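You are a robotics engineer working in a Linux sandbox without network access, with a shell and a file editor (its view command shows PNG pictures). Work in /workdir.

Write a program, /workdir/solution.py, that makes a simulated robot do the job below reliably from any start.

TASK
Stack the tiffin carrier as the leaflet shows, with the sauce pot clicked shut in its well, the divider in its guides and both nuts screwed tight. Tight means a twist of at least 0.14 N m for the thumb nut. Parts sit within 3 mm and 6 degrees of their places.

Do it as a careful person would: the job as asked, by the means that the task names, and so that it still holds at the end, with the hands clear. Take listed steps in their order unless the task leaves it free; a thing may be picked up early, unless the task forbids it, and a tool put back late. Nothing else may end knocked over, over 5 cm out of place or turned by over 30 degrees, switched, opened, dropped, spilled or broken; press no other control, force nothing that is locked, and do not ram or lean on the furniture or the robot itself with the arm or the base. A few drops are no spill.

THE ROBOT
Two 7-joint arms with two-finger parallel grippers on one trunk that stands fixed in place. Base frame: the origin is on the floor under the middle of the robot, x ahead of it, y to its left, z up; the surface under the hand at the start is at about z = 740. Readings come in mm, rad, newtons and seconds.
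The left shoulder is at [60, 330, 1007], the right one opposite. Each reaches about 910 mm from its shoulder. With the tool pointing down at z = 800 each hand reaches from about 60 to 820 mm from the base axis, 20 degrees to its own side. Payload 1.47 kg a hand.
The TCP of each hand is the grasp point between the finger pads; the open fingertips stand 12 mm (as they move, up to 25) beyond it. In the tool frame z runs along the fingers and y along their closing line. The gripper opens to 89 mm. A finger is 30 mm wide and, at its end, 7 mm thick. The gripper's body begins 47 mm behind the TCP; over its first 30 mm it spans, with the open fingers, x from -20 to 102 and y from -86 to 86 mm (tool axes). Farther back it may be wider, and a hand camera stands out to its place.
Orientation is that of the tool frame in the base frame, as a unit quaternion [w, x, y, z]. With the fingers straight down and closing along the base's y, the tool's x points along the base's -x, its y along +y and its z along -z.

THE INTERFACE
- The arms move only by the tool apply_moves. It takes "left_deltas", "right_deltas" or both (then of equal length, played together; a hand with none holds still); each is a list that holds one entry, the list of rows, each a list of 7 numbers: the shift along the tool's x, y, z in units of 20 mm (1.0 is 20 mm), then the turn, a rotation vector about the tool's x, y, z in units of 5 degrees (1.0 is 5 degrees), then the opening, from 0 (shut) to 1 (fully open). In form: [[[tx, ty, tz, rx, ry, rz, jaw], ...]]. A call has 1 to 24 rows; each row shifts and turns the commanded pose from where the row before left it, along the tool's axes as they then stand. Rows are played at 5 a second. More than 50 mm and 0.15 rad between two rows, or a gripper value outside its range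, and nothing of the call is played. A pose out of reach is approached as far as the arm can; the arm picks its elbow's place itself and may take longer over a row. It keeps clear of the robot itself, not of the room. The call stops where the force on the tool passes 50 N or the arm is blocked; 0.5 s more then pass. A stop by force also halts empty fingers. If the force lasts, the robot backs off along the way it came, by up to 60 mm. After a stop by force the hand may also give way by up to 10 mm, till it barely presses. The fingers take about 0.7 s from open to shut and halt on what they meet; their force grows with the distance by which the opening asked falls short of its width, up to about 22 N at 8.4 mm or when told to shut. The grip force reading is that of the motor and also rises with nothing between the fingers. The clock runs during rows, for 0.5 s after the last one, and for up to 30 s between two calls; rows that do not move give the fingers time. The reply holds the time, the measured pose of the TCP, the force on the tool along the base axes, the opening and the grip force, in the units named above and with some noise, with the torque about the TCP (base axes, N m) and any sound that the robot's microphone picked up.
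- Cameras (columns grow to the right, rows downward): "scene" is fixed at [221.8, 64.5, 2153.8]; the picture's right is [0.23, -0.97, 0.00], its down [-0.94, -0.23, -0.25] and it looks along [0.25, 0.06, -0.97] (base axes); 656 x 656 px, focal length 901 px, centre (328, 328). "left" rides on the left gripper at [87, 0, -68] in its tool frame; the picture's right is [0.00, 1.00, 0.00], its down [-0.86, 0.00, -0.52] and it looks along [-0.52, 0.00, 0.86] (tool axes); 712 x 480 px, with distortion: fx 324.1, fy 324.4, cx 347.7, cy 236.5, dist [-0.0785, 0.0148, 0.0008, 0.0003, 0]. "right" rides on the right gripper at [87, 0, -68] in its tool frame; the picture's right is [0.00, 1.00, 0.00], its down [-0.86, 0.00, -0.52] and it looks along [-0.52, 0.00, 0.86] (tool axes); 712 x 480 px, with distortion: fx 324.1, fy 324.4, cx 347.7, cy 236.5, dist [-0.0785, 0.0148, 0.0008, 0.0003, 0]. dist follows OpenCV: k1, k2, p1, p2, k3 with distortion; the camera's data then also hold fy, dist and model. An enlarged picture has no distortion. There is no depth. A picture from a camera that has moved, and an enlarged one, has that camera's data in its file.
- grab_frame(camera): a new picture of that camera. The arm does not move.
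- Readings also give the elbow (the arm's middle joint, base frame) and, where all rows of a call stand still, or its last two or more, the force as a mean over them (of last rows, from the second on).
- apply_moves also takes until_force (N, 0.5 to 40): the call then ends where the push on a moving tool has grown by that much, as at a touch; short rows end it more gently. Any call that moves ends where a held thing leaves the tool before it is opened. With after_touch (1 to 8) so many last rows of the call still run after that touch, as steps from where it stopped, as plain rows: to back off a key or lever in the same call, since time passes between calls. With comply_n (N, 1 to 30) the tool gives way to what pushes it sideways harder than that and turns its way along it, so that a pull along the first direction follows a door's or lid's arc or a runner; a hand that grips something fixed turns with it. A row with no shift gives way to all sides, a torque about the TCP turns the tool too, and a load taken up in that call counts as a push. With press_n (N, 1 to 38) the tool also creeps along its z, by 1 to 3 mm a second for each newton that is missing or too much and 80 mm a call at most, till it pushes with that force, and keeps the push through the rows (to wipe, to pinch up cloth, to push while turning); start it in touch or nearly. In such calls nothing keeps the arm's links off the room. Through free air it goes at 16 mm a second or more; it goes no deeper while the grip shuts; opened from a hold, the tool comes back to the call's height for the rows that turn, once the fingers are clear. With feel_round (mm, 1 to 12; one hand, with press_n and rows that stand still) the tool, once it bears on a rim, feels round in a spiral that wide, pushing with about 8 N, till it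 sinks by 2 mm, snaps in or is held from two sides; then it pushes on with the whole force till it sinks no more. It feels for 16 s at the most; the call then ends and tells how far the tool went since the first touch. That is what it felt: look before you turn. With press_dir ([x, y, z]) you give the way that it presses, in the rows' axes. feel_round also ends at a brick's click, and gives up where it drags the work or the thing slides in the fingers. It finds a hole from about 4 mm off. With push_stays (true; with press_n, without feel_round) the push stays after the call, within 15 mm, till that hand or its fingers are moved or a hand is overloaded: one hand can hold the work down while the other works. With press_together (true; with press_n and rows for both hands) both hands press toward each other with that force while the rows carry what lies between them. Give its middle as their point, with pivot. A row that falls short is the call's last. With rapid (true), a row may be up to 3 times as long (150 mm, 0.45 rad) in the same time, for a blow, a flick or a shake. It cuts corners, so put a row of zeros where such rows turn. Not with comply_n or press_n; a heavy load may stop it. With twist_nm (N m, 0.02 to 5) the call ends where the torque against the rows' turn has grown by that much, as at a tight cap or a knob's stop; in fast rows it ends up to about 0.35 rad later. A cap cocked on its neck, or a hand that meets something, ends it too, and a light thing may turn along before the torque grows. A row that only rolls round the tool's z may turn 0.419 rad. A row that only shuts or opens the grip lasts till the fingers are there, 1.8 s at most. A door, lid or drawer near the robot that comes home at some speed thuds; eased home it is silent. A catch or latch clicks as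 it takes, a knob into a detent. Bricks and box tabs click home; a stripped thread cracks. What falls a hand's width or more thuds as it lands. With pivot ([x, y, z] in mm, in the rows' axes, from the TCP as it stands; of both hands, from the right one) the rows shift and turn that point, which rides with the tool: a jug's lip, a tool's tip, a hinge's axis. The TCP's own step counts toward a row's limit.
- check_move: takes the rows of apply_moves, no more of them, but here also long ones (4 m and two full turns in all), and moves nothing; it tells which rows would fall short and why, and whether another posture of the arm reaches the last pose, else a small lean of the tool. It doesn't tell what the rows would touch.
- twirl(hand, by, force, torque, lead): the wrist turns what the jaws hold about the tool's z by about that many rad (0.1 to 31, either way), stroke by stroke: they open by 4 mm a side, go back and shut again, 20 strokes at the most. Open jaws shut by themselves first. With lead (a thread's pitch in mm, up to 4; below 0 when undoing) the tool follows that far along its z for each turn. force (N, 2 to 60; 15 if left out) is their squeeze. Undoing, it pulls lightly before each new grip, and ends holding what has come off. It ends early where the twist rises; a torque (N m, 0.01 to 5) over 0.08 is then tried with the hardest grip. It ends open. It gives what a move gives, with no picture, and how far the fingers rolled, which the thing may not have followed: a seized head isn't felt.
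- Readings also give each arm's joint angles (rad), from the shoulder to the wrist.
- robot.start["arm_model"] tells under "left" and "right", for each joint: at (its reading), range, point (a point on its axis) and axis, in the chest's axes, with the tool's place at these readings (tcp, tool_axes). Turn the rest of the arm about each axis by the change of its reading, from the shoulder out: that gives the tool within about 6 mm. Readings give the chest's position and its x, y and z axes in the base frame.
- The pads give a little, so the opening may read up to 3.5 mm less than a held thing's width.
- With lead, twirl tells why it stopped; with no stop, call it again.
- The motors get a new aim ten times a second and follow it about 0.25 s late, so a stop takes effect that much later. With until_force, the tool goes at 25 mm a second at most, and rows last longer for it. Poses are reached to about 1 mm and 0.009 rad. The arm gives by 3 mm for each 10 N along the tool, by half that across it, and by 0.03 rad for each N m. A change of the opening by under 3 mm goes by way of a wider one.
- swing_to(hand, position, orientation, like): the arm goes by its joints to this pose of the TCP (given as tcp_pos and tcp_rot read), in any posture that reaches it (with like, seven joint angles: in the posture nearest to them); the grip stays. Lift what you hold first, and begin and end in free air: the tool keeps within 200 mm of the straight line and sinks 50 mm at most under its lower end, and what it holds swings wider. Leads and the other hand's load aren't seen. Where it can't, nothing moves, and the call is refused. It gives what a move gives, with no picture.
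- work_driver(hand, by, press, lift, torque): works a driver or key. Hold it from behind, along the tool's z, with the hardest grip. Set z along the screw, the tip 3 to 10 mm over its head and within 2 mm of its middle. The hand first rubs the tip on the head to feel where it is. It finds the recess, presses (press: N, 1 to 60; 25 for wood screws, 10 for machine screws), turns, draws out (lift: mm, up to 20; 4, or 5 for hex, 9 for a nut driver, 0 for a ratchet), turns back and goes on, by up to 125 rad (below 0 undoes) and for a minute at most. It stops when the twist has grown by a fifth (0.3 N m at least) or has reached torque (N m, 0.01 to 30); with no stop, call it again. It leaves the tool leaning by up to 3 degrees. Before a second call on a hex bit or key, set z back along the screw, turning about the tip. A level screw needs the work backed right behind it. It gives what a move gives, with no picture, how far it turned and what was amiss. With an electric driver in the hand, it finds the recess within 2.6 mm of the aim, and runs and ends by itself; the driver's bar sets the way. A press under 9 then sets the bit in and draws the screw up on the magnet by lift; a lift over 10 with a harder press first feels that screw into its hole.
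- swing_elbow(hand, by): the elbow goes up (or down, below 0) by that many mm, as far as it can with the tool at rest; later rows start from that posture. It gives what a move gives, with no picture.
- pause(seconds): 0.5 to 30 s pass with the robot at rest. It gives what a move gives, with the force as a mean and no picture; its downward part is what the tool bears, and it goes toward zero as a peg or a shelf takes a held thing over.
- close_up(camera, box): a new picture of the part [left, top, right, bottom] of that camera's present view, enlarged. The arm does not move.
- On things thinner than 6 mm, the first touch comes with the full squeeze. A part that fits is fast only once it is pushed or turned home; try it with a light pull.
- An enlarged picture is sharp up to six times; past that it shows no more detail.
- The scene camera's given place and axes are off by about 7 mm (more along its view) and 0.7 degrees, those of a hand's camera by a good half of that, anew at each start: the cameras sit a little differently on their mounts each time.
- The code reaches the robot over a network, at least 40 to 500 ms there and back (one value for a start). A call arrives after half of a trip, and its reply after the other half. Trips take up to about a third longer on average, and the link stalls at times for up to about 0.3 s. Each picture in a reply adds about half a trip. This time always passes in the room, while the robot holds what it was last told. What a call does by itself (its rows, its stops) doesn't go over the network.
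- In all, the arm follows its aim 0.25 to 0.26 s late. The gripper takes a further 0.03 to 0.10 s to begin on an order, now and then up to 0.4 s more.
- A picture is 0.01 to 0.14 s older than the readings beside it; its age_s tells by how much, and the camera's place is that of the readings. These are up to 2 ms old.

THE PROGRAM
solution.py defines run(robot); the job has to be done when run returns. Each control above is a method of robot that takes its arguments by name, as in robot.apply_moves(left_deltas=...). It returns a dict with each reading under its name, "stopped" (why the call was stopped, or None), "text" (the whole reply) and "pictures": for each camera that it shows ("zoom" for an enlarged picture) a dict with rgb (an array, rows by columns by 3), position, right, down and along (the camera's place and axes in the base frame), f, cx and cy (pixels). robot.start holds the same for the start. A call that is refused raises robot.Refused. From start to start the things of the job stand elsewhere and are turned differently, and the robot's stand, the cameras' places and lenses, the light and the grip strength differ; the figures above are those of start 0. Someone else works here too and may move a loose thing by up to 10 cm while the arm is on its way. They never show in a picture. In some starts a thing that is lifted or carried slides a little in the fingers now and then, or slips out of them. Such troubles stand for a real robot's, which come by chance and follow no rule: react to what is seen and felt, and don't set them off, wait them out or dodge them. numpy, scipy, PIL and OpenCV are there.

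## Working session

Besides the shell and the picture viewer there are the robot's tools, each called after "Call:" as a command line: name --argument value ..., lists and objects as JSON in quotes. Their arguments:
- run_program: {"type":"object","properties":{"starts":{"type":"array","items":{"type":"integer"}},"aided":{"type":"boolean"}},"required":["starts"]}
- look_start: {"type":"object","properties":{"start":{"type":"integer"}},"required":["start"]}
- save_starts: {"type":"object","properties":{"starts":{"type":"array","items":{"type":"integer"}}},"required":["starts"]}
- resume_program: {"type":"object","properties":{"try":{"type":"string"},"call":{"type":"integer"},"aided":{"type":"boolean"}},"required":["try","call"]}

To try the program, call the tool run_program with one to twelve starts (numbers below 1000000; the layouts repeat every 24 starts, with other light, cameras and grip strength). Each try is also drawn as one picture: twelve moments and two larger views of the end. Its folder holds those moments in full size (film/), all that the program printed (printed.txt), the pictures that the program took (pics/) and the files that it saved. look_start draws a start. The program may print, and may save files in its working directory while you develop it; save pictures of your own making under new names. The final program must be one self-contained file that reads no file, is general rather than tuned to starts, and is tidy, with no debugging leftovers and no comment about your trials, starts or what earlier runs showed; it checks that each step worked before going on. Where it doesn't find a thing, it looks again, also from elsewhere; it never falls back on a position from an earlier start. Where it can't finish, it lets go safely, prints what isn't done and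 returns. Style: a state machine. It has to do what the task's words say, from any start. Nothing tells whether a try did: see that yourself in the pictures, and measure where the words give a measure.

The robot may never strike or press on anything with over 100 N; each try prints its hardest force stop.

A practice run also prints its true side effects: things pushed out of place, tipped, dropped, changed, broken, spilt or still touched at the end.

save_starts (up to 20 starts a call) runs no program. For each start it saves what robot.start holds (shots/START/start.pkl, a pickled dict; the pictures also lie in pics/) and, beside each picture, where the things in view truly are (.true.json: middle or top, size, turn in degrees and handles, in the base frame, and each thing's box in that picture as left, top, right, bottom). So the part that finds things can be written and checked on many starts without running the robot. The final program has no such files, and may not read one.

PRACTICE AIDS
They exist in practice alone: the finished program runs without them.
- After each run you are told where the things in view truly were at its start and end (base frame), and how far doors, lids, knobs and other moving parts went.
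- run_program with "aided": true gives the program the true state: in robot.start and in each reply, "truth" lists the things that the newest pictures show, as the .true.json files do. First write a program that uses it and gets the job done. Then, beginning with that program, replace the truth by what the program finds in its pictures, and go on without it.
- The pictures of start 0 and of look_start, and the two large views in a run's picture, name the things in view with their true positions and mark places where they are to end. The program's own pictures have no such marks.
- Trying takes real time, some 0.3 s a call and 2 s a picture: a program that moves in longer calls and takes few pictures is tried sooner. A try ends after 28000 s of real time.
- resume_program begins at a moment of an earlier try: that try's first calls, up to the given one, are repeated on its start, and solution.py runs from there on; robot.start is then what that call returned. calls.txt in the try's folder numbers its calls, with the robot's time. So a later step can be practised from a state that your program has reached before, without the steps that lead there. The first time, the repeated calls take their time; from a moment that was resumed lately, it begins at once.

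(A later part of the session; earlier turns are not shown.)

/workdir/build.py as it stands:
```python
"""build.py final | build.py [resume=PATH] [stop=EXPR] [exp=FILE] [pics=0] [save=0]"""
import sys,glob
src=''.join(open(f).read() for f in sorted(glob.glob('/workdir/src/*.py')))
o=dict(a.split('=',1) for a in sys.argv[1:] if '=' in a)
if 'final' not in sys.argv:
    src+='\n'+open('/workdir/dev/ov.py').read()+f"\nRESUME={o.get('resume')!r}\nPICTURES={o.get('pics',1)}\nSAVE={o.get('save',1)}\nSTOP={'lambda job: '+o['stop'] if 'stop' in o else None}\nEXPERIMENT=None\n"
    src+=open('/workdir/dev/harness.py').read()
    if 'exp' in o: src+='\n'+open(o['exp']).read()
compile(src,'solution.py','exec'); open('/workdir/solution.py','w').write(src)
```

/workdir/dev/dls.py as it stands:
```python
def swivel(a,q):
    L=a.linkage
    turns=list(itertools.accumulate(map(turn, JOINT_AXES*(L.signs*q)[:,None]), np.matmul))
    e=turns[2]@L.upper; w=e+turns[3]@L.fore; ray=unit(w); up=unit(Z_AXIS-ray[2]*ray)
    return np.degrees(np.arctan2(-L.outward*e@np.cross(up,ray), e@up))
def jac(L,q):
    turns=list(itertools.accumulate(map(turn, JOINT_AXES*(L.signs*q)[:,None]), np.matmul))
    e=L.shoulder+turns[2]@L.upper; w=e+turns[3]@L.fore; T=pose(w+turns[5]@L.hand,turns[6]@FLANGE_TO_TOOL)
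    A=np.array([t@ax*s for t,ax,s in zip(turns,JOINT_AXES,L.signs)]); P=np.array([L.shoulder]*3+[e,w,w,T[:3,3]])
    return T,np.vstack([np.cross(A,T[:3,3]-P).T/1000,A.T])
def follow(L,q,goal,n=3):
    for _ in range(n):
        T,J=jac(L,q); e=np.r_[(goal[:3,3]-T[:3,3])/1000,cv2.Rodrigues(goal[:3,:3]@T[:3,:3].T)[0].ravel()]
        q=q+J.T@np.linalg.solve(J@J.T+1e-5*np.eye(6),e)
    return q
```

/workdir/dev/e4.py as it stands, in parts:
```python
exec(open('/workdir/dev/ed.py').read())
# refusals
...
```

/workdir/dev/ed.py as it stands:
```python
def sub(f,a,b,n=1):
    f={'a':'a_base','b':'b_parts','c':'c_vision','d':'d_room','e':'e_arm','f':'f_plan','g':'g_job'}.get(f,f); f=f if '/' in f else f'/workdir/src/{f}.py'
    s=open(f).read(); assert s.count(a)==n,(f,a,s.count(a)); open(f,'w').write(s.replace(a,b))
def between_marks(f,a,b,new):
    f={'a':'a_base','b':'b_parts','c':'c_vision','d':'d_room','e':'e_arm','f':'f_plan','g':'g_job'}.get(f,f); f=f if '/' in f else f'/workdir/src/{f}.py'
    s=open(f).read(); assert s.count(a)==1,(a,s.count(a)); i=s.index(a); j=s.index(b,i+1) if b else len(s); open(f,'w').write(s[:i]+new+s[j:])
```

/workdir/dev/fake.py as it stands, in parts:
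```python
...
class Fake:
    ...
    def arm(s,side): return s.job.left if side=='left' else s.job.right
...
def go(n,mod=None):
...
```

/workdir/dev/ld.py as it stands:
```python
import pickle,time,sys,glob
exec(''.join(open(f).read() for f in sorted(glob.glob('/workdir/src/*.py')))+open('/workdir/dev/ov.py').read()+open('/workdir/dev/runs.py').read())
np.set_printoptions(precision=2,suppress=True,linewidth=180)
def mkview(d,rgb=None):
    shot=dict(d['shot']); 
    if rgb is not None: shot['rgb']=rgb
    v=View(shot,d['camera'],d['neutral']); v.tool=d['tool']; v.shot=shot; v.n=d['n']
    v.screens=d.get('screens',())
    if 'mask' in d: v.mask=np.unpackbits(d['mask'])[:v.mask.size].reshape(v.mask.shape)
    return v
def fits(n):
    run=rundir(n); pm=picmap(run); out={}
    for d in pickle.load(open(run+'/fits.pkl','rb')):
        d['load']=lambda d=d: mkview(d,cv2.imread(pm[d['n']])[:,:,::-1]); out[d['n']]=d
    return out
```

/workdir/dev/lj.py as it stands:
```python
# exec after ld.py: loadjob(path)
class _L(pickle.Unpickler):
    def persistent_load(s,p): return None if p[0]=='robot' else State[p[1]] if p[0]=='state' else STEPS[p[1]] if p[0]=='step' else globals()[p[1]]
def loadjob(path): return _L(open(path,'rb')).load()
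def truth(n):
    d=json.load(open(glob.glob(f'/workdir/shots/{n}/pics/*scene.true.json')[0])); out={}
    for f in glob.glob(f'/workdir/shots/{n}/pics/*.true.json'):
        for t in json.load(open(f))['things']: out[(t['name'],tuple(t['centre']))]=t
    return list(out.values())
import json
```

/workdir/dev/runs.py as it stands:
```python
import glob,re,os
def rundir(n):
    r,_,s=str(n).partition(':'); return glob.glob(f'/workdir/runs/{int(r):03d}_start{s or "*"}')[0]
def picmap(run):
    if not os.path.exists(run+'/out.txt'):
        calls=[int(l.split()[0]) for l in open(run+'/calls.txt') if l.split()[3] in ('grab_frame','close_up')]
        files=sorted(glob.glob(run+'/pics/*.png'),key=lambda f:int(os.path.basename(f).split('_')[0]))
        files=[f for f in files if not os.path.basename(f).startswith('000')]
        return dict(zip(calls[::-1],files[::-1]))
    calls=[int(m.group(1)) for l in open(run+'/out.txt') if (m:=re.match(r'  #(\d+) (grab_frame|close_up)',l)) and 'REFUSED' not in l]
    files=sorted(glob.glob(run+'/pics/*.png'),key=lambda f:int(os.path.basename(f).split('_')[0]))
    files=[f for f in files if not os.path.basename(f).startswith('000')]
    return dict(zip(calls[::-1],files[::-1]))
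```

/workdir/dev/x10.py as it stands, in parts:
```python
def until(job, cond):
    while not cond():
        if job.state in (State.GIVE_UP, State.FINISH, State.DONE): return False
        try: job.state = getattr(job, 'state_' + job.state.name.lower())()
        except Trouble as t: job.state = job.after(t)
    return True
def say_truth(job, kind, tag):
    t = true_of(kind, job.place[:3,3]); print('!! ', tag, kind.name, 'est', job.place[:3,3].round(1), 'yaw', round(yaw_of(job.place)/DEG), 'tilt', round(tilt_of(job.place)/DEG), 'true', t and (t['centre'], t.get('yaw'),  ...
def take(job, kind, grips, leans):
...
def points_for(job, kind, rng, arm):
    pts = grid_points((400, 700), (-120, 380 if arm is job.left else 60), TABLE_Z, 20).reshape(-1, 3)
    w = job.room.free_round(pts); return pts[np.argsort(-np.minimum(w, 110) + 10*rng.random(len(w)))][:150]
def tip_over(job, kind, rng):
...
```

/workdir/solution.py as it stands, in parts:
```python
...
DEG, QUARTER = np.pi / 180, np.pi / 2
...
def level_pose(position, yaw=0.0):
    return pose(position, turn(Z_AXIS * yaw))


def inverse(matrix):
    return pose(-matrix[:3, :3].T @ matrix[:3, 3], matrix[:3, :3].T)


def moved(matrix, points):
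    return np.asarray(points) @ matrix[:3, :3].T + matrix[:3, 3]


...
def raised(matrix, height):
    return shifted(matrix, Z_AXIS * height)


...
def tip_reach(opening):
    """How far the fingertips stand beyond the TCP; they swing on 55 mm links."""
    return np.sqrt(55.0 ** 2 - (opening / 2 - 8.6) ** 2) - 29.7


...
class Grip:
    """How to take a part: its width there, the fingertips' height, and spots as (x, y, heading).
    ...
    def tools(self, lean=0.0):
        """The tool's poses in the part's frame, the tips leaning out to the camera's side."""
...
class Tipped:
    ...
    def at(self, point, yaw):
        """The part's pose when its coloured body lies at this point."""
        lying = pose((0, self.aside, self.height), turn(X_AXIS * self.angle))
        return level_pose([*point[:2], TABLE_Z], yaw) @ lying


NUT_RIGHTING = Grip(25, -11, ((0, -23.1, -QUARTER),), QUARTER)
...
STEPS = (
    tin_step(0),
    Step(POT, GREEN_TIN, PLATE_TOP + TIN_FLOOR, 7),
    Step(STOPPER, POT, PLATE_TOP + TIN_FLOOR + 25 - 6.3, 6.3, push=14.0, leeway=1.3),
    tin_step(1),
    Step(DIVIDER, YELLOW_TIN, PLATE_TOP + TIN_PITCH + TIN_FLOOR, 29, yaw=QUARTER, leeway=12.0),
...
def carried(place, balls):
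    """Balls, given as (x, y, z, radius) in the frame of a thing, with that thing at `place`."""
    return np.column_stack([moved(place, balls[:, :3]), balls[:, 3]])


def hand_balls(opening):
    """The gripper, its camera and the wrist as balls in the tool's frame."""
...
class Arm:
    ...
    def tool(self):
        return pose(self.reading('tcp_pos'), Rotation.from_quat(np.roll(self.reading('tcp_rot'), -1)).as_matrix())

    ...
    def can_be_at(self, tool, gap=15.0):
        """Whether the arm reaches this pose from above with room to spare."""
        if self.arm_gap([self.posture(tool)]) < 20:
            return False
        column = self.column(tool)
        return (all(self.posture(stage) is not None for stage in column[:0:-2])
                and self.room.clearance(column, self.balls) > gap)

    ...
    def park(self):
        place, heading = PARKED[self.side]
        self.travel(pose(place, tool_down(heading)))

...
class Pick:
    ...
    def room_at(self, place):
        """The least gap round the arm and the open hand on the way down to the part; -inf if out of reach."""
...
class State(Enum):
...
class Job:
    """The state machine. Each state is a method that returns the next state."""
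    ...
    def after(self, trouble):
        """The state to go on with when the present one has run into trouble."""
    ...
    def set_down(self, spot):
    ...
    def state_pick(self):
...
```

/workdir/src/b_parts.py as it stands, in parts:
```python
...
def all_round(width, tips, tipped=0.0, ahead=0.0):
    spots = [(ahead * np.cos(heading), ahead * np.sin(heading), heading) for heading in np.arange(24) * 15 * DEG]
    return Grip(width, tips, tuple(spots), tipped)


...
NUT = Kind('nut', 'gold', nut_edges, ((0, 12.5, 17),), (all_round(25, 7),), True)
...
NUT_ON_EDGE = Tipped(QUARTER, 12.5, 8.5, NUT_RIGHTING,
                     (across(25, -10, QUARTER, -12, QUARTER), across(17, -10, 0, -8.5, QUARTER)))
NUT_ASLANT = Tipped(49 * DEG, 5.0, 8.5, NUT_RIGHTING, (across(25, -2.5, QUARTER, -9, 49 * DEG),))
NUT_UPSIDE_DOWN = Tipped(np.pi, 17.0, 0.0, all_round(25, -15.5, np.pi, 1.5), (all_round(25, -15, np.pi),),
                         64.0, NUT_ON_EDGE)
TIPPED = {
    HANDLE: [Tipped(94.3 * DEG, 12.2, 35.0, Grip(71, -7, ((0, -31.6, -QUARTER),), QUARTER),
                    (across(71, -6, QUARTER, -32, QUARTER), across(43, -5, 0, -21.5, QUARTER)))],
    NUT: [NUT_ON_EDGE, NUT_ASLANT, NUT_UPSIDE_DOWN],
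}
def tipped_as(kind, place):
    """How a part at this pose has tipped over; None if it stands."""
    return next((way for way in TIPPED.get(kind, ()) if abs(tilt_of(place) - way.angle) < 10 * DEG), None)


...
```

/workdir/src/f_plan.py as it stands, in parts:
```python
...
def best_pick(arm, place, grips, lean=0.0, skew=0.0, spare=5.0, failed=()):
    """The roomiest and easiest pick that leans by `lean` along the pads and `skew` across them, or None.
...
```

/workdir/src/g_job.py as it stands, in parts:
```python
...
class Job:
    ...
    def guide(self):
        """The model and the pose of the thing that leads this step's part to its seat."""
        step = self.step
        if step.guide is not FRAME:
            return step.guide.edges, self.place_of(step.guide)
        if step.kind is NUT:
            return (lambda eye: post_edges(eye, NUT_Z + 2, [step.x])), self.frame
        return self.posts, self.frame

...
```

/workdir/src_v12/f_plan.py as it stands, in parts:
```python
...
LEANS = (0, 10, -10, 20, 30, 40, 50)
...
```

View /workdir/dev/o.png

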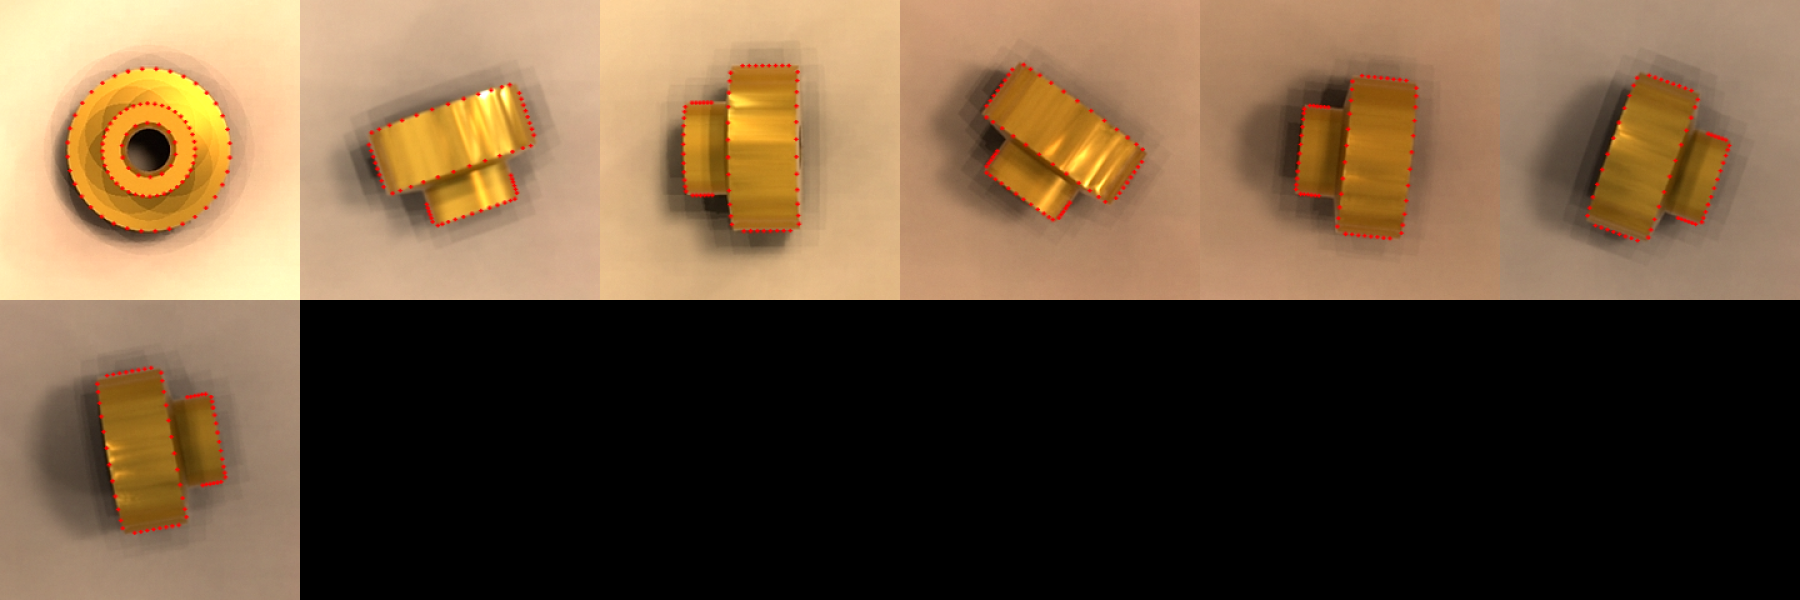

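```bash
cd /workdir; cat dev/mc2.py | cut -c1-250; grep -n "^def until" -B14 -A36 runs/029_start111/solution.py | cut -c1-240; cat > dev/nu4.py <<'EOF'
exec(open('/workdir/dev/ld.py').read())
U=NUT_UPSIDE_DOWN; P=U.at([0,0],0.3)
for on in list(U.righting.tools(U.lean*DEG))[:13:6]:
    spin=level_pose((0,0,0),-np.arctan2(on[1,1],on[0,1]))
    for Q in (P,U.then.at([0,0],0)@spin):
        T=Q@on; r=tip_reach(25)
        print('z',T[:3,2],'x',T[:3,0],'corners h',moved(T,[[-15,0,r],[15,0,r]])[:,2]-740,'lowest ball',(lambda b:(b[:,2]-b[:,3]-740)[[0,1,2,6]])(carried(T,hand_balls(25))))
    print('  contact line in tool',moved(inverse(on),[[0,0,7],[0,0,17]])[:,[0,2]].ravel(),'tip',r)
on=next(NUT_RIGHTING.tools(-26*DEG)); print('righting',moved(inverse(on),[[0,0,7],[0,0,17]])[:,[0,2]].ravel())
EOF
python3 dev/nu4.py
```

```text
"""mc2.py SEED layouts : handle and nuts lie on their sides near where they stood"""
exec(open('/workdir/dev/fake.py').read().split("if __name__")[0])
seed=int(sys.argv[1])
def pts(k,P): return np.array([(*moved(P,[x,0,z])[:2],r) for x,r,t in k.bulk for z in (0,t)])
_fp=Job.state_find_part; seen=set()
def fp(job):
    key=(LAY,len(job.stacked)); kind=job.step.kind
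    if key not in seen and kind in TIPPED:
        seen.add(key); rng=np.random.default_rng(seed*10000+LAY*100+key[1])
        th=next((t for t in R.things if t[0] is kind and t[1][2,3]<746),None)
        if th is None: return _fp(job)
        for _ in range(200):
            c=th[1][:2,3] if rng.random()<.5 else np.array([rng.uniform(420,640),rng.uniform(-120,380)])
            T=TIPPED[kind][-1 if key[1]==9 else 0].at(c+rng.uniform(-30,30,2),rng.uniform(0,2*np.pi)); A=pts(kind,T)
            ok=(A[:,1]+A[:,2]).max()<job.room.wall_y-5 and not((A[:,0]+A[:,2]>856)&(A[:,1]>-20)).any()
            for t in R.things:
                if t is not th and t[1][2,3]<755:
                    B=pts(t[0],t[1]); ok&=(np.linalg.norm(A[:,None,:2]-B[None,:,:2],axis=2)-A[:,None,2]-B[None,:,2]).min()>25
            if ok: break
        th[1]=T; R.notes.append(f'{kind.name} at {T[:2,3].round()} yaw {yaw_of(T)/DEG:.0f} frame {job.frame[:2,3].round()}')
    return _fp(job)
Job.state_find_part=fp
for LAY in map(int,sys.argv[2:]): go(LAY)
2376-    real=sys.stdout; sys.stdout=open('out.txt','w',buffering=1); SPY=Spy(robot)
2377-    try:
2378-        if RESUME:
2379-            job=Loader(open(RESUME,'rb')).load(); SPY.n=int(os.path.basename(RESUME)[1:-4])
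2380-            for a in(job.left,job.right): a.at_rest=False
2381-            job.left.rest()
2382-            fix_job(job)
2383-        else: job=Job(SPY)
2384-        (EXPERIMENT or Job.run)(job)
2385-    except Exception: traceback.print_exc(file=sys.stdout); print(traceback.format_exc()[-300:],file=real)
2386-    finally:
2387-        pickle.dump(FITS,open('fits.pkl','wb')); pickle.dump(TRACK,open('track.pkl','wb')); sys.stdout=real
2388-        print(''.join(l for l in open('out.txt') if l.startswith(('!!','Not done'))).replace('!! TROUBLE state_','')[-300:])
2389-
2390:def until(job, cond):
2391-    while not cond():
2392-        if job.state in (State.GIVE_UP, State.FINISH, State.DONE): return False
2393-        try: job.state = getattr(job, 'state_' + job.state.name.lower())()
2394-        except Trouble as t: job.state = job.after(t)
2395-    return True
2396-def say_truth(job, kind, tag):
2397-    t = true_of(kind, job.place[:3,3]); print('!! ', tag, kind.name, 'est', job.place[:3,3].round(1), 'yaw', round(yaw_of(job.place)/DEG), 'tilt', round(tilt_of(job.place)/DEG), 'true', t and (t['centre'], t.get('yaw'), t.get('tilt')))
2398-def take(job, kind, grips, leans):
2399-    job.use(job.left)
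2400-    job.place, view = job.locate(kind); job.room.clear(kind, job.place, view); say_truth(job, kind, 'found')
2401-    grips = grips(job.place)
2402-    if grips is None: return None
2403-    for lean in leans:
2404-        for arm in (job.left, job.right)[:1 + (job.place[1,3] < 160)]:
2405-            pick = best_pick(arm, job.place, grips, lean*DEG)
2406-            if pick:
2407-                job.pick = pick; pick.relayed = True; job.spot = job.place; job.state = State.PICK; job.state_pick(); return pick
2408-def points_for(job, kind, rng, arm):
2409-    pts = grid_points((400, 700), (-120, 380 if arm is job.left else 60), TABLE_Z, 20).reshape(-1, 3)
2410-    w = job.room.free_round(pts); return pts[np.argsort(-np.minimum(w, 110) + 10*rng.random(len(w)))][:150]
2411-def tip_over(job, kind, rng):
2412-    pick = take(job, kind, lambda p: kind.grips[-1:], (-20, -10, 0, 10, 20))
2413-    if pick is None: print('!! no pick'); return False
2414-    arm = pick.arm
2415-    for p in points_for(job, kind, rng, arm):
2416-        for h in rng.permutation(np.arange(-90, 91, 15)):
2417-            h = arm.bearing(p) + h*DEG
2418-            tool = pose(p + [0,0,22], tool_down(h, 64*DEG, h))
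2419-            if arm.can_be_at(raised(tool, 50), 6) and arm.can_be_at(tool, -np.inf) and job.room.clearance([tool, tool @ pose((0,0,-45))], hand_balls(pick.opening)) > 6:
2420-                try: arm.travel(raised(tool, 50))
2421-                except NoWay: continue
2422-                arm.lower(raised(tool, -12), 3, 3); arm.glide(raised(arm.aim, 2)); job.note_sighting(kind, p); job.let_go(18); return True
2423-    print('!! no spot'); job.set_down(job.place); return False
2424-def relay(job, kind, rng):
2425-    pick = take(job, kind, lambda p: TIPPED[kind].grips if lies(p) else None, LEANS)
2426-    if pick is None: print('!! no relay'); return
z [ 0.86  0.27 -0.44] x [0.42 0.13 0.9 ] corners h [ 1.5  28.46] lowest ball [ 33.82   6.91 123.02  56.73]
z [ 0.   -0.44 -0.9 ] x [ 0.    0.9  -0.44] corners h [13.63  0.48] lowest ball [ 68.79 110.47  38.65 140.96]
  contact line in tool [ -6.86  22.45 -15.85  26.83] tip 25.161553022130168
z [-0.27  0.86 -0.44] x [-0.13  0.42  0.9 ] corners h [ 1.5  28.46] lowest ball [ 33.82   6.91 123.02  56.73]
z [ 0.   -0.44 -0.9 ] x [ 0.    0.9  -0.44] corners h [13.63  0.48] lowest ball [ 68.79 110.47  38.65 140.96]
  contact line in tool [ -6.86  22.45 -15.85  26.83] tip 25.161553022130168
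z [-0.86 -0.27 -0.44] x [-0.42 -0.13  0.9 ] corners h [ 1.5  28.46] lowest ball [ 33.82   6.91 123.02  56.73]
z [ 0.   -0.44 -0.9 ] x [-0.    0.9  -0.44] corners h [13.63  0.48] lowest ball [ 68.79 110.47  38.65 140.96]
  contact line in tool [ -6.86  22.45 -15.85  26.83] tip 25.161553022130168
righting [-9.14 24.7  -0.15 20.31]
```

```bash
cd /workdir; python3 - <<'EOF'
exec(open('/workdir/dev/ed.py').read())
sub('b','''all_round(25, -15.5, np.pi, 1.5), (all_round(25, -15, np.pi),),
                         64.0, NUT_ON_EDGE)''','''all_round(25, -15, np.pi, 4), (all_round(25, -15, np.pi),),
                         lean=64.0, then=NUT_ON_EDGE)''')
s=open('dev/mc2.py').read().replace("TIPPED[kind][-1 if key[1]==9 else 0]","TIPPED[kind][-1]").replace("kind in TIPPED:","kind is NUT:")
open('dev/mc3.py','w').write(s)
EOF
cat dev/both.sh; (python3 dev/mc3.py 1 0 2 4 6 8 11 > /tmp/a.txt &  python3 dev/mc3.py 1 13 15 17 19 21 23 > /tmp/b.txt; wait); cat /tmp/a.txt /tmp/b.txt | grep -v "| limit" | cut -c1-250
```

```text
#!/bin/bash
# both.sh "cmd" list1 / list2
cmd=$1; shift; all="$*"
($cmd ${all%%/*} > /tmp/a.txt 2>&1 & $cmd ${all##*/} > /tmp/b.txt 2>&1; wait); cat /tmp/a.txt /tmp/b.txt | sed 's/  */ /g; s/\. / /g' | cut -c1-${W:-200}
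0 done 9 t1365 calls 682 pics 199 cpu 20 sauce pot:l20Rg13 lid:r10Rg37 handle:r10Rg27 nut:l180w25Rg10 nut:l116w25Rg5
       FIND_PART: the nut is out of reach
       Not done: the nut
       nut at [531. 275.] yaw -145 frame [605. 175.]
2 done 10 t1468 calls 733 pics 187 cpu 16 divider:l10g33 handle:r30Rg44 nut:l116w25Rg30 nut:l64w25Rg28
       nut at [512. 369.] yaw -18 frame [613. 161.]
4 done 9 t1276 calls 636 pics 188 cpu 17 handle:r10Rg25 nut:l20Rg6 nut:l116w25Rg55
       FIND_PART: the nut is out of reach
       Not done: the nut
       nut at [487. 161.] yaw -175 frame [637. 221.]
6 done 10 t1549 calls 775 pics 198 cpu 18 lid:r10Rg49 handle:r30Rg42 nut:l116w25Rg48 nut:r90w17Rg14 nut:l64w25Rg73
       nut at [557. -69.] yaw 8 frame [593. 154.]
8 done 10 t1535 calls 769 pics 197 cpu 17 divider:l10g7 lid:r0Rg43 handle:r30Rg79 nut:l116w25Rg143 nut:l90w17Rg38 nut:l64w25Rg101
       nut at [390. 196.] yaw 22 frame [634. 153.]
11 done 9 t1493 calls 742 pics 216 cpu 26 stopper:l20Rg6 divider:l10g8 lid:r0Rg41 handle:r30Rg44 nut:l116w25Rg58 nut:l90w17Rg46 nut:l64w25Rg48 nut:l116w25Rg33
       FIND_PART: the nut is out of reach
       Not done: the nut
       nut at [603.  -5.] yaw -176 frame [652. 140.]
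       nut at [558. 406.] yaw -85 frame [652. 140.]
13 done 10 t1461 calls 732 pics 188 cpu 15 handle:r10Rg75 nut:l116w25Rg14 nut:l64w25Rg19
       nut at [472. 342.] yaw 125 frame [572. 206.]
       unreachable row PICK nut [511. 347. 786.] stretch 641
       unreachable row PICK nut [518. 347. 782.] stretch 649
       unreachable row PICK nut [514. 346. 780.] stretch 645
15 done 8 t959 calls 465 pics 151 cpu 14 divider:l20g22 handle:r0Rg18 nut:l116w25Rg29
       FIND_PART: the nut is out of reach
       Not done: the nut
       nut at [518. 236.] yaw -128 frame [628. 163.]
17 done 9 t1327 calls 663 pics 196 cpu 18 stopper:l10Rg18 divider:l6s6g26 lid:r10Rg32 handle:r0Rg67 nut:l116w25Rg44
       FIND_PART: the nut is out of reach
       Not done: the nut
       nut at [561. -83.] yaw -177 frame [620. 125.]
19 done 9 t1472 calls 731 pics 212 cpu 38 lid:l10Rg46 handle:r20Rg29 nut:l180w25Rg32 nut:l116w25Rg13 nut:l90w17Rg63 nut:l64w25Rg48 nut:l116w25Rg38
       FIND_PART: the nut is out of reach
       Not done: the nut
       nut at [746. 328.] yaw 41 frame [613. 256.]
       unreachable row PICK nut [674.  55. 808.] stretch 643
       unreachable row PICK nut [673.  56. 803.] stretch 642
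       unreachable row PICK nut [672.  56. 798.] stretch 640
21 done 9 t1273 calls 635 pics 188 cpu 21 divider:l2s2g44 lid:r10Rg53 handle:r0Rg91 nut:l116w25Rg19
       FIND_PART: the nut is out of reach
       Not done: the nut
       nut at [492.  89.] yaw 14 frame [584. 133.]
23 done 10 t1560 calls 778 pics 199 cpu 18 divider:l10g5 lid:r10Rg42 handle:r0Rg98 nut:l116w25Rg39 nut:r90w17Rg9 nut:l64w25Rg45
       nut at [ 625. -110.] yaw -144 frame [639. 145.]
```

```bash
cd /workdir; python3 - <<'EOF'
s=open('dev/mc3.py').read().replace("def fp(job):\n","""def fp(job):
    for t in R.things:
        if t[0] is NUT and tipped_as(NUT,t[1]) is NUT_ON_EDGE:
            z=t[1][:3,2]; t[1]=NUT_ON_EDGE.at(moved(t[1],[0,0,8.5]),np.arctan2(z[0],-z[1]))
""")
open('dev/mc3.py','w').write(s)
EOF
W=250 dev/both.sh "python3 dev/mc3.py 1" 0 2 4 6 8 11 / 13 15 17 19 21 23 | grep -v "| limit"
```

```text
0 done 10 t1571 calls 791 pics 201 cpu 20 sauce pot:l20Rg13 lid:r10Rg37 handle:r10Rg27 nut:l180w25Rg10 nut:l116w25Rg5 nut:l64w25Rg26
 nut at [531 275.] yaw -145 frame [605 175.]
2 done 10 t1468 calls 733 pics 187 cpu 17 divider:l10g33 handle:r30Rg44 nut:l116w25Rg30 nut:l64w25Rg28
 nut at [512 369.] yaw -18 frame [613 161.]
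4 done 10 t1483 calls 745 pics 190 cpu 17 handle:r10Rg25 nut:l20Rg6 nut:l116w25Rg55 nut:l64w25Rg29
 nut at [487 161.] yaw -175 frame [637 221.]
6 done 10 t1493 calls 751 pics 192 cpu 18 lid:r10Rg49 handle:r30Rg42 nut:l116w25Rg48 nut:l64w25Rg73
 nut at [557 -69.] yaw 8 frame [593 154.]
8 done 10 t1482 calls 745 pics 191 cpu 17 divider:l10g7 lid:r0Rg43 handle:r30Rg79 nut:l116w25Rg143 nut:l64w25Rg101
 nut at [390 196.] yaw 22 frame [634 153.]
11 done 10 t1638 calls 825 pics 212 cpu 24 stopper:l20Rg6 divider:l10g8 lid:r0Rg41 handle:r30Rg44 nut:l116w25Rg58 nut:l64w25Rg28 nut:l116w25Rg33 nut:l64w25Rg29
 nut at [603 -5.] yaw -176 frame [652 140.]
 unreachable row PICK nut [569 -4 811.] stretch 643
 unreachable row PICK nut [578 -7 802.] stretch 652
 unreachable row PICK nut [577 -6 798.] stretch 650
13 done 10 t1460 calls 732 pics 188 cpu 17 handle:r10Rg75 nut:l116w25Rg14 nut:l64w25Rg73
 nut at [472 342.] yaw 125 frame [572 206.]
 unreachable row PICK nut [511 347 786.] stretch 641
 unreachable row PICK nut [518 347 782.] stretch 649
 unreachable row PICK nut [514 346 780.] stretch 645
15 done 10 t1550 calls 774 pics 198 cpu 19 divider:l20g22 handle:r0Rg18 nut:l116w25Rg29 nut:l64w25Rg46 nut:l116w25Rg30 nut:l64w25Rg23
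 nut at [518 236.] yaw -128 frame [628 163.]
 nut at [496 323.] yaw -163 frame [628 163.]
17 done 10 t1533 calls 772 pics 198 cpu 18 stopper:l10Rg18 divider:l6s6g26 lid:r10Rg32 handle:r0Rg67 nut:l116w25Rg44 nut:l64w25Rg32
 nut at [561 -83.] yaw -177 frame [620 125.]
19 done 10 t1630 calls 817 pics 208 cpu 34 lid:l10Rg46 handle:r20Rg29 nut:l180w25Rg32 nut:l116w25Rg13 nut:l64w25Rg33 nut:l116w25Rg38 nut:l64w25Rg17
 nut at [746 328.] yaw 41 frame [613 256.]
 nut at [486 231.] yaw -72 frame [613 256.]
21 done 10 t1479 calls 744 pics 190 cpu 17 divider:l2s2g44 lid:r10Rg53 handle:r0Rg91 nut:l116w25Rg19 nut:l64w25Rg22
 nut at [492 89.] yaw 14 frame [584 133.]
23 done 10 t1504 calls 754 pics 193 cpu 17 divider:l10g5 lid:r10Rg42 handle:r0Rg98 nut:l116w25Rg39 nut:l64w25Rg45
 nut at [ 625 -110.] yaw -144 frame [639 145.]
```

```bash
cd /workdir; sed -n '2390,2423p' runs/029_start111/solution.py > dev/x14.py; cat >> dev/x14.py <<'EOF'
def capsize(job, rng):
    pick = take(job, NUT, lambda p: [Grip(25, -11, ((0, 2.1, QUARTER),), QUARTER)] if tipped_as(NUT, p) is NUT_ON_EDGE else None, (-26,))
    if pick is None: print('!! no capsize'); return
    for p in points_for(job, NUT, rng, pick.arm):
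        for y in rng.permutation(np.arange(0, 360, 20)):
            target = NUT_UPSIDE_DOWN.at(p, y*DEG)
            if pick.room_at(target) > 6 and pick.arm.can_be_at(raised(target @ pick.on_part, 60), -np.inf):
                try: job.set_down(target); return
                except NoWay: continue
    job.set_down(job.place)
def exp(job):
    rng = np.random.default_rng(int(abs(job.left.tool[1,3])*10))
    until(job, lambda: job.state is State.FIND_PART)
    Job.step = property(lambda s: STEPS[8]); kind = NUT
    for _ in range(2):
        job.troubles, job.set_downs, job.failed, job.state = 0, 0, [], State.FIND_PART
        until(job, lambda: job.state is State.PICK and not job.pick.relayed)
        try:
            if not tip_over(job, kind, rng): continue
            capsize(job, rng)
            job.state = State.FIND_PART
        except Trouble as t:
            print('!! exp trouble', t); job.state = State.RECOVER
        while until(job, lambda: job.state is State.PICK):
            say_truth(job, kind, 'pick')
            if not job.pick.relayed: break
            try: job.state = job.state_pick()
            except Trouble as t: job.state = job.after(t)
        print('!! END', kind.name, job.state.name)
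    job.arm.park()
EXPERIMENT=exp
EOF
head -3 dev/x14.py; python3 build.py exp=dev/x14.py save=0; python3 -c "import ast;ast.parse(open('solution.py').read())"
```

```text
def until(job, cond):
    while not cond():
        if job.state in (State.GIVE_UP, State.FINISH, State.DONE): return False
```

Call:
run_program --starts '[179,111,118,174]' --aided true

```text
start 179: the program ran to its end; ended at 424 s after 273 calls; force stops 0; side effects: none; picture: runs/037_start179/film.png
truly, at the start (base frame, mm): tiffin frame middle [652.0, 139.0, 832.0], turned -85.0 degrees; green tiffin tin middle [487.0, 355.0, 762.0], turned 176.0 degrees; yellow tiffin tin middle [730.0, 323.0, 762.0], turned 177.0 degrees; pink tiffin tin middle [493.0, -120.0, 762.0], turned -160.0 degrees; divider middle [755.0, 191.0, 761.0], turned -89.0 degrees; sauce pot middle [501.0, 170.0, 752.0], turned 36.0 degrees; tiffin lid middle [683.0, -58.0, 752.0], turned -158.0 degrees; tiffin handle middle [854.0, -163.0, 761.0], turned -163.0 degrees; sauce pot stopper middle [819.0, 146.0, 747.0], turned 157.0 degrees; thumb nut middle [575.0, 18.0, 748.0], turned -120.0 degrees; thumb nut middle [548.0, 106.0, 748.0], turned -14.0 degrees; pink hood middle [560.0, -255.0, 763.0], turned -90.0 degrees; teal hood middle [645.0, -255.0, 763.0], turned -90.0 degrees; pink collar middle [560.0, -340.0, 749.0], turned -90.0 degrees; yellow hood middle [730.0, -255.0, 763.0], turned -90.0 degrees; teal collar middle [645.0, -340.0, 749.0], turned -90.0 degrees
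truly, at the end (base frame, mm): tiffin frame middle [652.0, 139.0, 832.0], turned -85.0 degrees; green tiffin tin middle [487.0, 355.0, 762.0], turned 176.0 degrees; yellow tiffin tin middle [730.0, 323.0, 762.0], turned 177.0 degrees; pink tiffin tin middle [493.0, -120.0, 762.0], turned -160.0 degrees; divider middle [755.0, 191.0, 761.0], turned -89.0 degrees; sauce pot middle [501.0, 170.0, 752.0], turned 36.0 degrees; tiffin lid middle [683.0, -58.0, 752.0], turned -158.0 degrees; tiffin handle middle [854.0, -163.0, 761.0], turned -163.0 degrees; sauce pot stopper middle [819.0, 146.0, 747.0], turned 157.0 degrees; thumb nut middle [440.0, 80.0, 748.0], turned -128.0 degrees; thumb nut middle [548.0, 106.0, 748.0], turned -14.0 degrees; pink collar middle [560.0, -340.0, 749.0], turned -90.0 degrees
, -52.0, 90)
!! no capsize
!!  pick nut est [471.7  53.9 752.5] yaw -53 tilt 90 true ([465.0, 48.0, 752.0], -52.0, 90)
set_down the left arm refused a move: it found no way there; nothing moved
!!  pick nut est [439.9  80.1 740. ] yaw 90 tilt 0 true ([440.0, 80.0, 748.0], -128.0, 0)
!! END nut PICK

start 111: the program ran to its end; ended at 390 s after 259 calls; force stops 0; side effects: none; picture: runs/037_start111/film.png
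truly, at the start (base frame, mm): tiffin frame middle [628.0, 163.0, 832.0], turned -91.0 degrees; green tiffin tin middle [570.0, 350.0, 762.0], turned -90.0 degrees; yellow tiffin tin middle [758.0, 357.0, 762.0], turned -94.0 degrees; pink tiffin tin middle [434.0, 2.0, 762.0], turned 146.0 degrees; divider middle [784.0, 160.0, 761.0], turned -77.0 degrees; sauce pot middle [436.0, 288.0, 752.0], turned -167.0 degrees; tiffin lid middle [681.0, -16.0, 752.0], turned -12.0 degrees; tiffin handle middle [723.0, -176.0, 761.0], turned -16.0 degrees; sauce pot stopper middle [437.0, 210.0, 747.0], turned 147.0 degrees; thumb nut middle [517.0, 217.0, 748.0], turned -74.0 degrees; thumb nut middle [656.0, 283.0, 748.0], turned -173.0 degrees; pink hood middle [560.0, -255.0, 763.0], turned -90.0 degrees; teal hood middle [645.0, -255.0, 763.0], turned -90.0 degrees; pink collar middle [560.0, -340.0, 749.0], turned -90.0 degrees; yellow hood middle [730.0, -255.0, 763.0], turned -90.0 degrees; teal collar middle [645.0, -340.0, 749.0], turned -90.0 degrees
truly, at the end (base frame, mm): tiffin frame middle [628.0, 163.0, 832.0], turned -91.0 degrees; green tiffin tin middle [570.0, 350.0, 762.0], turned -90.0 degrees; yellow tiffin tin middle [758.0, 357.0, 762.0], turned -94.0 degrees; pink tiffin tin middle [434.0, 2.0, 762.0], turned 146.0 degrees; divider middle [784.0, 160.0, 761.0], turned -77.0 degrees; sauce pot middle [436.0, 288.0, 752.0], turned -167.0 degrees; tiffin lid middle [681.0, -16.0, 752.0], turned -12.0 degrees; tiffin handle middle [723.0, -176.0, 761.0], turned -16.0 degrees; sauce pot stopper middle [437.0, 210.0, 747.0], turned 147.0 degrees; thumb nut middle [520.0, -121.0, 748.0], turned 109.0 degrees; thumb nut middle [656.0, 283.0, 748.0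], turned -173.0 degrees; pink baby bottle middle [560.0, -425.0, 796.0], turned -90.0 degrees; pink collar middle [560.0, -340.0, 749.0], turned -90.0 degrees
.5] yaw -55 tilt 90 true ([581.0, -88.0, 753.0], -55.0, 90)
set_down the left arm refused a move: it found no way there; nothing moved
!! slid nut SET_DOWN [-2.6  0.   0.8] [ 0.1 -2.1  0.2]
!!  pick nut est [ 520.5 -120.5  740. ] yaw 90 tilt 0 true ([520.0, -121.0, 748.0], 109.0, 0)
!! END nut PICK

start 118: the program ran to its end; ended at 378 s after 257 calls; force stops 0; side effects: none; picture: runs/037_start118/film.png
truly, at the start (base frame, mm): tiffin frame middle [593.0, 159.0, 832.0], turned -89.0 degrees; green tiffin tin middle [538.0, 366.0, 762.0], turned 25.0 degrees; yellow tiffin tin middle [722.0, 378.0, 762.0], turned -88.0 degrees; pink tiffin tin middle [422.0, -118.0, 762.0], turned -166.0 degrees; divider middle [729.0, 235.0, 761.0], turned -110.0 degrees; sauce pot middle [411.0, 111.0, 752.0], turned 132.0 degrees; tiffin lid middle [636.0, -54.0, 752.0], turned 87.0 degrees; tiffin handle middle [636.0, -169.0, 761.0], turned -3.0 degrees; sauce pot stopper middle [490.0, 188.0, 747.0], turned -101.0 degrees; thumb nut middle [518.0, 40.0, 748.0], turned -10.0 degrees; thumb nut middle [691.0, 134.0, 748.0], turned -51.0 degrees; pink hood middle [560.0, -255.0, 763.0], turned -90.0 degrees; teal hood middle [645.0, -255.0, 763.0], turned -90.0 degrees; pink collar middle [560.0, -340.0, 749.0], turned -90.0 degrees; yellow hood middle [730.0, -255.0, 763.0], turned -90.0 degrees; teal collar middle [645.0, -340.0, 749.0], turned -90.0 degrees
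truly, at the end (base frame, mm): tiffin frame middle [593.0, 159.0, 832.0], turned -89.0 degrees; green tiffin tin middle [538.0, 366.0, 762.0], turned 25.0 degrees; yellow tiffin tin middle [722.0, 378.0, 762.0], turned -88.0 degrees; pink tiffin tin middle [422.0, -118.0, 762.0], turned -166.0 degrees; divider middle [729.0, 235.0, 761.0], turned -110.0 degrees; sauce pot middle [411.0, 111.0, 752.0], turned 132.0 degrees; tiffin lid middle [636.0, -54.0, 752.0], turned 87.0 degrees; tiffin handle middle [636.0, -169.0, 761.0], turned -3.0 degrees; sauce pot stopper middle [490.0, 188.0, 747.0], turned -101.0 degrees; thumb nut middle [420.0, 299.0, 748.0], turned 78.0 degrees; thumb nut middle [691.0, 134.0, 748.0], turned -51.0 degrees; pink baby bottle middle [560.0, -425.0, 796.0], turned -90.0 degrees; pink collar middle [560.0, -340.0, 749.0], turned -90.0 degrees
412.0, 283.0, 753.0], -27.0, 90)
!! no capsize
!!  pick nut est [415.8 290.6 752.5] yaw -27 tilt 90 true ([412.0, 283.0, 753.0], -27.0, 90)
!! slid nut SET_DOWN [ 2.2 -0.   1.2] [-0.1 -7.  -0.1]
!!  pick nut est [419.6 299.1 740. ] yaw 45 tilt 0 true ([420.0, 299.0, 748.0], 78.0, 0)
!! END nut PICK

start 174: the program ran to its end; ended at 183 s after 137 calls; force stops 0; side effects: none; picture: runs/037_start174/film.png
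truly, at the start (base frame, mm): tiffin frame middle [593.0, 154.0, 832.0], turned -92.0 degrees; green tiffin tin middle [525.0, 380.0, 762.0], turned -150.0 degrees; yellow tiffin tin middle [726.0, 354.0, 762.0], turned -80.0 degrees; pink tiffin tin middle [572.0, -64.0, 762.0], turned 87.0 degrees; divider middle [718.0, 83.0, 761.0], turned -127.0 degrees; sauce pot middle [409.0, 97.0, 752.0], turned -142.0 degrees; tiffin lid middle [727.0, -63.0, 752.0], turned -143.0 degrees; tiffin handle middle [841.0, -185.0, 761.0], turned 7.0 degrees; sauce pot stopper middle [474.0, 251.0, 747.0], turned 172.0 degrees; thumb nut middle [410.0, 152.0, 748.0], turned 97.0 degrees; thumb nut middle [460.0, 154.0, 748.0], turned 164.0 degrees; pink hood middle [560.0, -255.0, 763.0], turned -90.0 degrees; teal hood middle [645.0, -255.0, 763.0], turned -90.0 degrees; pink collar middle [560.0, -340.0, 749.0], turned -90.0 degrees; divider holder middle [718.0, 83.0, 748.0], turned -127.0 degrees; yellow hood middle [730.0, -255.0, 763.0], turned -90.0 degrees
truly, at the end (base frame, mm): tiffin frame middle [593.0, 154.0, 832.0], turned -92.0 degrees; green tiffin tin middle [525.0, 380.0, 762.0], turned -150.0 degrees; yellow tiffin tin middle [726.0, 354.0, 762.0], turned -80.0 degrees; pink tiffin tin middle [572.0, -64.0, 762.0], turned 87.0 degrees; divider middle [718.0, 83.0, 761.0], turned -127.0 degrees; sauce pot middle [409.0, 97.0, 752.0], turned -142.0 degrees; tiffin lid middle [727.0, -63.0, 752.0], turned -143.0 degrees; tiffin handle middle [841.0, -185.0, 761.0], turned 7.0 degrees; sauce pot stopper middle [474.0, 251.0, 747.0], turned 172.0 degrees; thumb nut middle [410.0, 152.0, 748.0], turned 97.0 degrees; thumb nut middle [460.0, 154.0, 748.0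], turned 164.0 degrees; pink baby bottle middle [560.0, -425.0, 796.0], turned -90.0 degrees; pink collar middle [560.0, -340.0, 749.0], turned -90.0 degrees
!!  found nut est [410.4 152.6 740. ] yaw 90 tilt 0 true ([410.0, 152.0, 748.0], 97.0, 0)
!! no pick
!!  found nut est [410.  152.7 740. ] yaw 90 tilt 0 true ([410.0, 152.0, 748.0], 97.0, 0)
!! no pick
```

```bash
cd /workdir; for s in 179 111 118; do echo "--- $s"; grep -E '^!!| PICK' runs/037_start$s/out.txt | cut -c1-150; done
```

```text
--- 179
!!  found nut est [575.2  18.7 740. ] yaw 90 tilt 0 true ([575.0, 18.0, 748.0], -120.0, 0)
 PICK left lean 20 skew 0 at [574.81  19.08 775.77] heading 135 gap 19.8 relay [575.22  18.68]
!!  found nut est [427.8  81.  752.5] yaw -54 tilt 90 true ([420.0, 76.0, 753.0], 126.0, 90)
!! no capsize
!!  pick nut est [427.6  81.6 752.5] yaw -54 tilt 90 true ([420.0, 76.0, 753.0], 126.0, 90)
 PICK left lean 64 skew 0 at [406.46  66.36 770.69] heading -144 gap 69.4 relay [420.  80.]
!!  pick nut est [420.4  80.8 740. ] yaw 90 tilt 0 true ([421.0, 81.0, 748.0], -7.0, 0)
!! END nut PICK
!!  found nut est [420.9  81.3 740. ] yaw 135 tilt 0 true ([421.0, 81.0, 748.0], -7.0, 0)
 PICK left lean 20 skew 0 at [421.48  81.2  775.77] heading -15 gap 24.6 relay [420.93  81.34]
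!!  found nut est [472.1  53.7 752.5] yaw -53 tilt 90 true ([465.0, 48.0, 752.0], -52.0, 90)
!! no capsize
!!  pick nut est [471.7  53.9 752.5] yaw -53 tilt 90 true ([465.0, 48.0, 752.0], -52.0, 90)
 PICK left lean 64 skew 0 at [450.9   38.26 770.69] heading -143 gap 26.8 relay [480.  60.]
!! TROUBLE state_set_down the left arm refused a move: it found no way there; nothing moved
!!  pick nut est [439.9  80.1 740. ] yaw 90 tilt 0 true ([440.0, 80.0, 748.0], -128.0, 0)
!! END nut PICK
--- 111
!!  found nut est [517.7 217.3 740. ] yaw 90 tilt 0 true ([517.0, 217.0, 748.0], -74.0, 0)
 PICK left lean 20 skew 0 at [517.3  216.91 775.77] heading -135 gap 14.3 relay [517.7  217.32]
!!  found nut est [ 589.4 -104.2  752.5] yaw -72 tilt 90 true ([581.0, -107.0, 753.0], 108.0, 90)
!! no capsize
!!  pick nut est [ 589.2 -103.8  752.5] yaw -72 tilt 90 true ([581.0, -107.0, 753.0], 108.0, 90)
 PICK left lean 64 skew 0 at [ 564.38 -111.72  770.69] heading -162 gap 24.6 relay [ 560. -100.]
!!  pick nut est [ 560.9 -100.2  740. ] yaw 90 tilt 0 true ([561.0, -101.0, 748.0], -39.0, 0)
!! END nut PICK
!!  found nut est [ 560.8 -100.3  740. ] yaw 90 tilt 0 true ([561.0, -101.0, 748.0], -39.0, 0)
 PICK left lean 20 skew 0 at [560.91 -99.76 775.77] heading 75 gap 18.4 relay [ 560.76 -100.31]
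!!  found nut est [588.5 -82.6 752.5] yaw -55 tilt 90 true ([581.0, -88.0, 753.0], -55.0, 90)
!! no capsize
!!  pick nut est [588.5 -82.9 752.5] yaw -55 tilt 90 true ([581.0, -88.0, 753.0], -55.0, 90)
 PICK left lean 64 skew 0 at [567.09 -97.79 770.69] heading -145 gap 16.2 relay [560. -80.]
!! TROUBLE state_set_down the left arm refused a move: it found no way there; nothing moved
!! slid nut SET_DOWN [-2.6  0.   0.8] [ 0.1 -2.1  0.2]
!!  pick nut est [ 520.5 -120.5  740. ] yaw 90 tilt 0 true ([520.0, -121.0, 748.0], 109.0, 0)
!! END nut PICK
--- 118
!!  found nut est [518.   40.3 740. ] yaw 90 tilt 0 true ([518.0, 40.0, 748.0], -10.0, 0)
 PICK left lean 20 skew 0 at [518.15  39.79 775.77] heading -75 gap 15.2 relay [518.01  40.34]
!!  found nut est [447.3 301.2 752.5] yaw -38 tilt 90 true ([442.0, 294.0, 752.0], 142.0, 90)
!! no capsize
!!  pick nut est [447.2 301.1 752.5] yaw -38 tilt 90 true ([442.0, 294.0, 752.0], 142.0, 90)
 PICK left lean 64 skew 0 at [430.99 280.65 770.69] heading -128 gap 14.4 relay [440. 280.]
!!  pick nut est [440.4 281.1 740. ] yaw 90 tilt 0 true ([441.0, 281.0, 748.0], -83.0, 0)
!! END nut PICK
!!  found nut est [440.9 281.3 740. ] yaw 90 tilt 0 true ([441.0, 281.0, 748.0], -83.0, 0)
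 PICK left lean 20 skew 0 at [440.85 281.82 775.77] heading 90 gap 19.9 relay [440.85 281.25]
!!  found nut est [415.7 290.3 752.5] yaw -26 tilt 90 true ([412.0, 283.0, 753.0], -27.0, 90)
!! no capsize
!!  pick nut est [415.8 290.6 752.5] yaw -27 tilt 90 true ([412.0, 283.0, 753.0], -27.0, 90)
 PICK left lean 64 skew 0 at [404.19 267.25 770.69] heading -117 gap 20.8 relay [420. 300.]
!! slid nut SET_DOWN [ 2.2 -0.   1.2] [-0.1 -7.  -0.1]
!!  pick nut est [419.6 299.1 740. ] yaw 45 tilt 0 true ([420.0, 299.0, 748.0], 78.0, 0)
!! END nut PICK
```

```bash
cd /workdir; python3 - <<'EOF'
s=open('dev/x14.py').read()
a=s.index("    pick = take(job, NUT, lambda p: [Grip"); b=s.index("    if pick is None: print('!! no capsize')")
s=s[:a]+"""    G = [Grip(25, -11, ((0, 2.1, QUARTER),), QUARTER)]; on_edge = lambda g: lambda p: g if tipped_as(NUT, p) is NUT_ON_EDGE else None
    pick = take(job, NUT, on_edge(G), (-26,))
    if pick is None:
        pick = take(job, NUT, on_edge(NUT_ON_EDGE.grips), LEANS)
        if pick is None: print('!! no relay'); return
        for p, y in itertools.product(points_for(job, NUT, rng, pick.arm), range(0, 360, 30)):
            target = NUT_ON_EDGE.at(p, y*DEG)
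            if pick.room_at(target) > 6 and pick.arm.can_be_at(raised(target @ pick.on_part, 60), -np.inf) and best_pick(job.left, target, G, -26*DEG, spare=15):
                try: job.set_down(target); break
                except NoWay: continue
        pick = take(job, NUT, on_edge(G), (-26,))
"""+s[b:]
open('dev/x14.py','w').write(s)
open('dev/mc4.py','w').write('''exec(open('/workdir/dev/fake.py').read().split("if __name__")[0]+open('/workdir/dev/x14.py').read())
true_of=lambda *a:None
_lo=Job.locate
def lo(job,*a):
    for t in R.things:
        if t[0] is NUT and tipped_as(NUT,t[1]) is NUT_ON_EDGE:
            z=t[1][:3,2]; t[1]=NUT_ON_EDGE.at(moved(t[1],[0,0,8.5]),np.arctan2(z[0],-z[1]))
        if t[0] is NUT and tipped_as(NUT,t[1]) is NUT_UPSIDE_DOWN: t[1]=NUT_UPSIDE_DOWN.at(t[1][:3,3],0)
    return _lo(job,*a)
Job.locate=lo; Job.run=exp
for n in map(int,sys.argv[1:]): go(n)
''')
EOF
W=250 dev/both.sh "python3 dev/mc4.py" 11 15 / 22 8 | grep -v "| limit" | grep -v found
```

```text
11 done 0 t750 calls 335 pics 92 cpu 13 nut:l20Rg19 nut:l90w25Rg37 nut:l116w25Rg57 nut:l116w25Rg36 nut:l64w25Rg6 nut:l20Rg17 nut:l90w25Rg37 nut:l116w25Rg39 nut:l116w25Rg41 nut:l64w25Rg22
 !! pick nut est [420 40 757.] yaw 0 tilt 180 true None
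 !! pick nut est [420 68.5 752.5] yaw 0 tilt 90 true None
 !! pick nut est [420 60 740.] yaw 120 tilt 0 true None
 !! END nut PICK
 !! pick nut est [400 60 757.] yaw 0 tilt 180 true None
 !! pick nut est [400 68.5 752.5] yaw 0 tilt 90 true None
 !! pick nut est [400 60 740.] yaw 120 tilt 0 true None
15 done 0 t738 calls 332 pics 92 cpu 14 nut:l20Rg18 nut:l90w17Rg15 nut:l116w25Rg21 nut:l116w25Rg17 nut:l64w25Rg6 nut:l20Rg22 nut:l90w17Rg15 nut:l116w25Rg21 nut:l116w25Rg17 nut:l64w25Rg6
 !! pick nut est [ 560 -120 757.] yaw 0 tilt 180 true None
 !! pick nut est [ 515.7 -127.4 752.5] yaw 150 tilt 90 true None
 !! pick nut est [ 520 -120 740.] yaw 120 tilt 0 true None
 !! END nut PICK
22 done 0 t716 calls 327 pics 92 cpu 14 nut:l20Rg19 nut:l90w25Rg28 nut:l116w25Rg18 nut:l116w25Rg5 nut:l64w25Rg9 nut:l20Rg30 nut:l90w25Rg28 nut:l116w25Rg18 nut:l116w25Rg5 nut:l64w25Rg9
 !! pick nut est [400 260 757.] yaw 0 tilt 180 true None
 !! pick nut est [395.7 267.4 752.5] yaw 30 tilt 90 true None
 !! pick nut est [400 280 740.] yaw 150 tilt 0 true None
 !! END nut PICK
8 done 0 t704 calls 325 pics 93 cpu 24 nut:l20Rg20 nut:l90w25Rg27 nut:l116w25Rg16 nut:l116w25Rg34 nut:l64w25Rg32 nut:l20Rg31 nut:l90w17Rg16 nut:l116w25Rg58 nut:l116w25Rg34 nut:l64w25Rg32
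 !! pick nut est [400 360 757.] yaw 0 tilt 180 true None
 !! pick nut est [404.3 307.4 752.5] yaw -30 tilt 90 true None
 !! pick nut est [380 320 740.] yaw 150 tilt 0 true None
 !! END nut PICK
```

```bash
cd /workdir; python3 build.py exp=dev/x14.py save=0; python3 -c "import ast;ast.parse(open('solution.py').read())"
```

```text
(no output)
```

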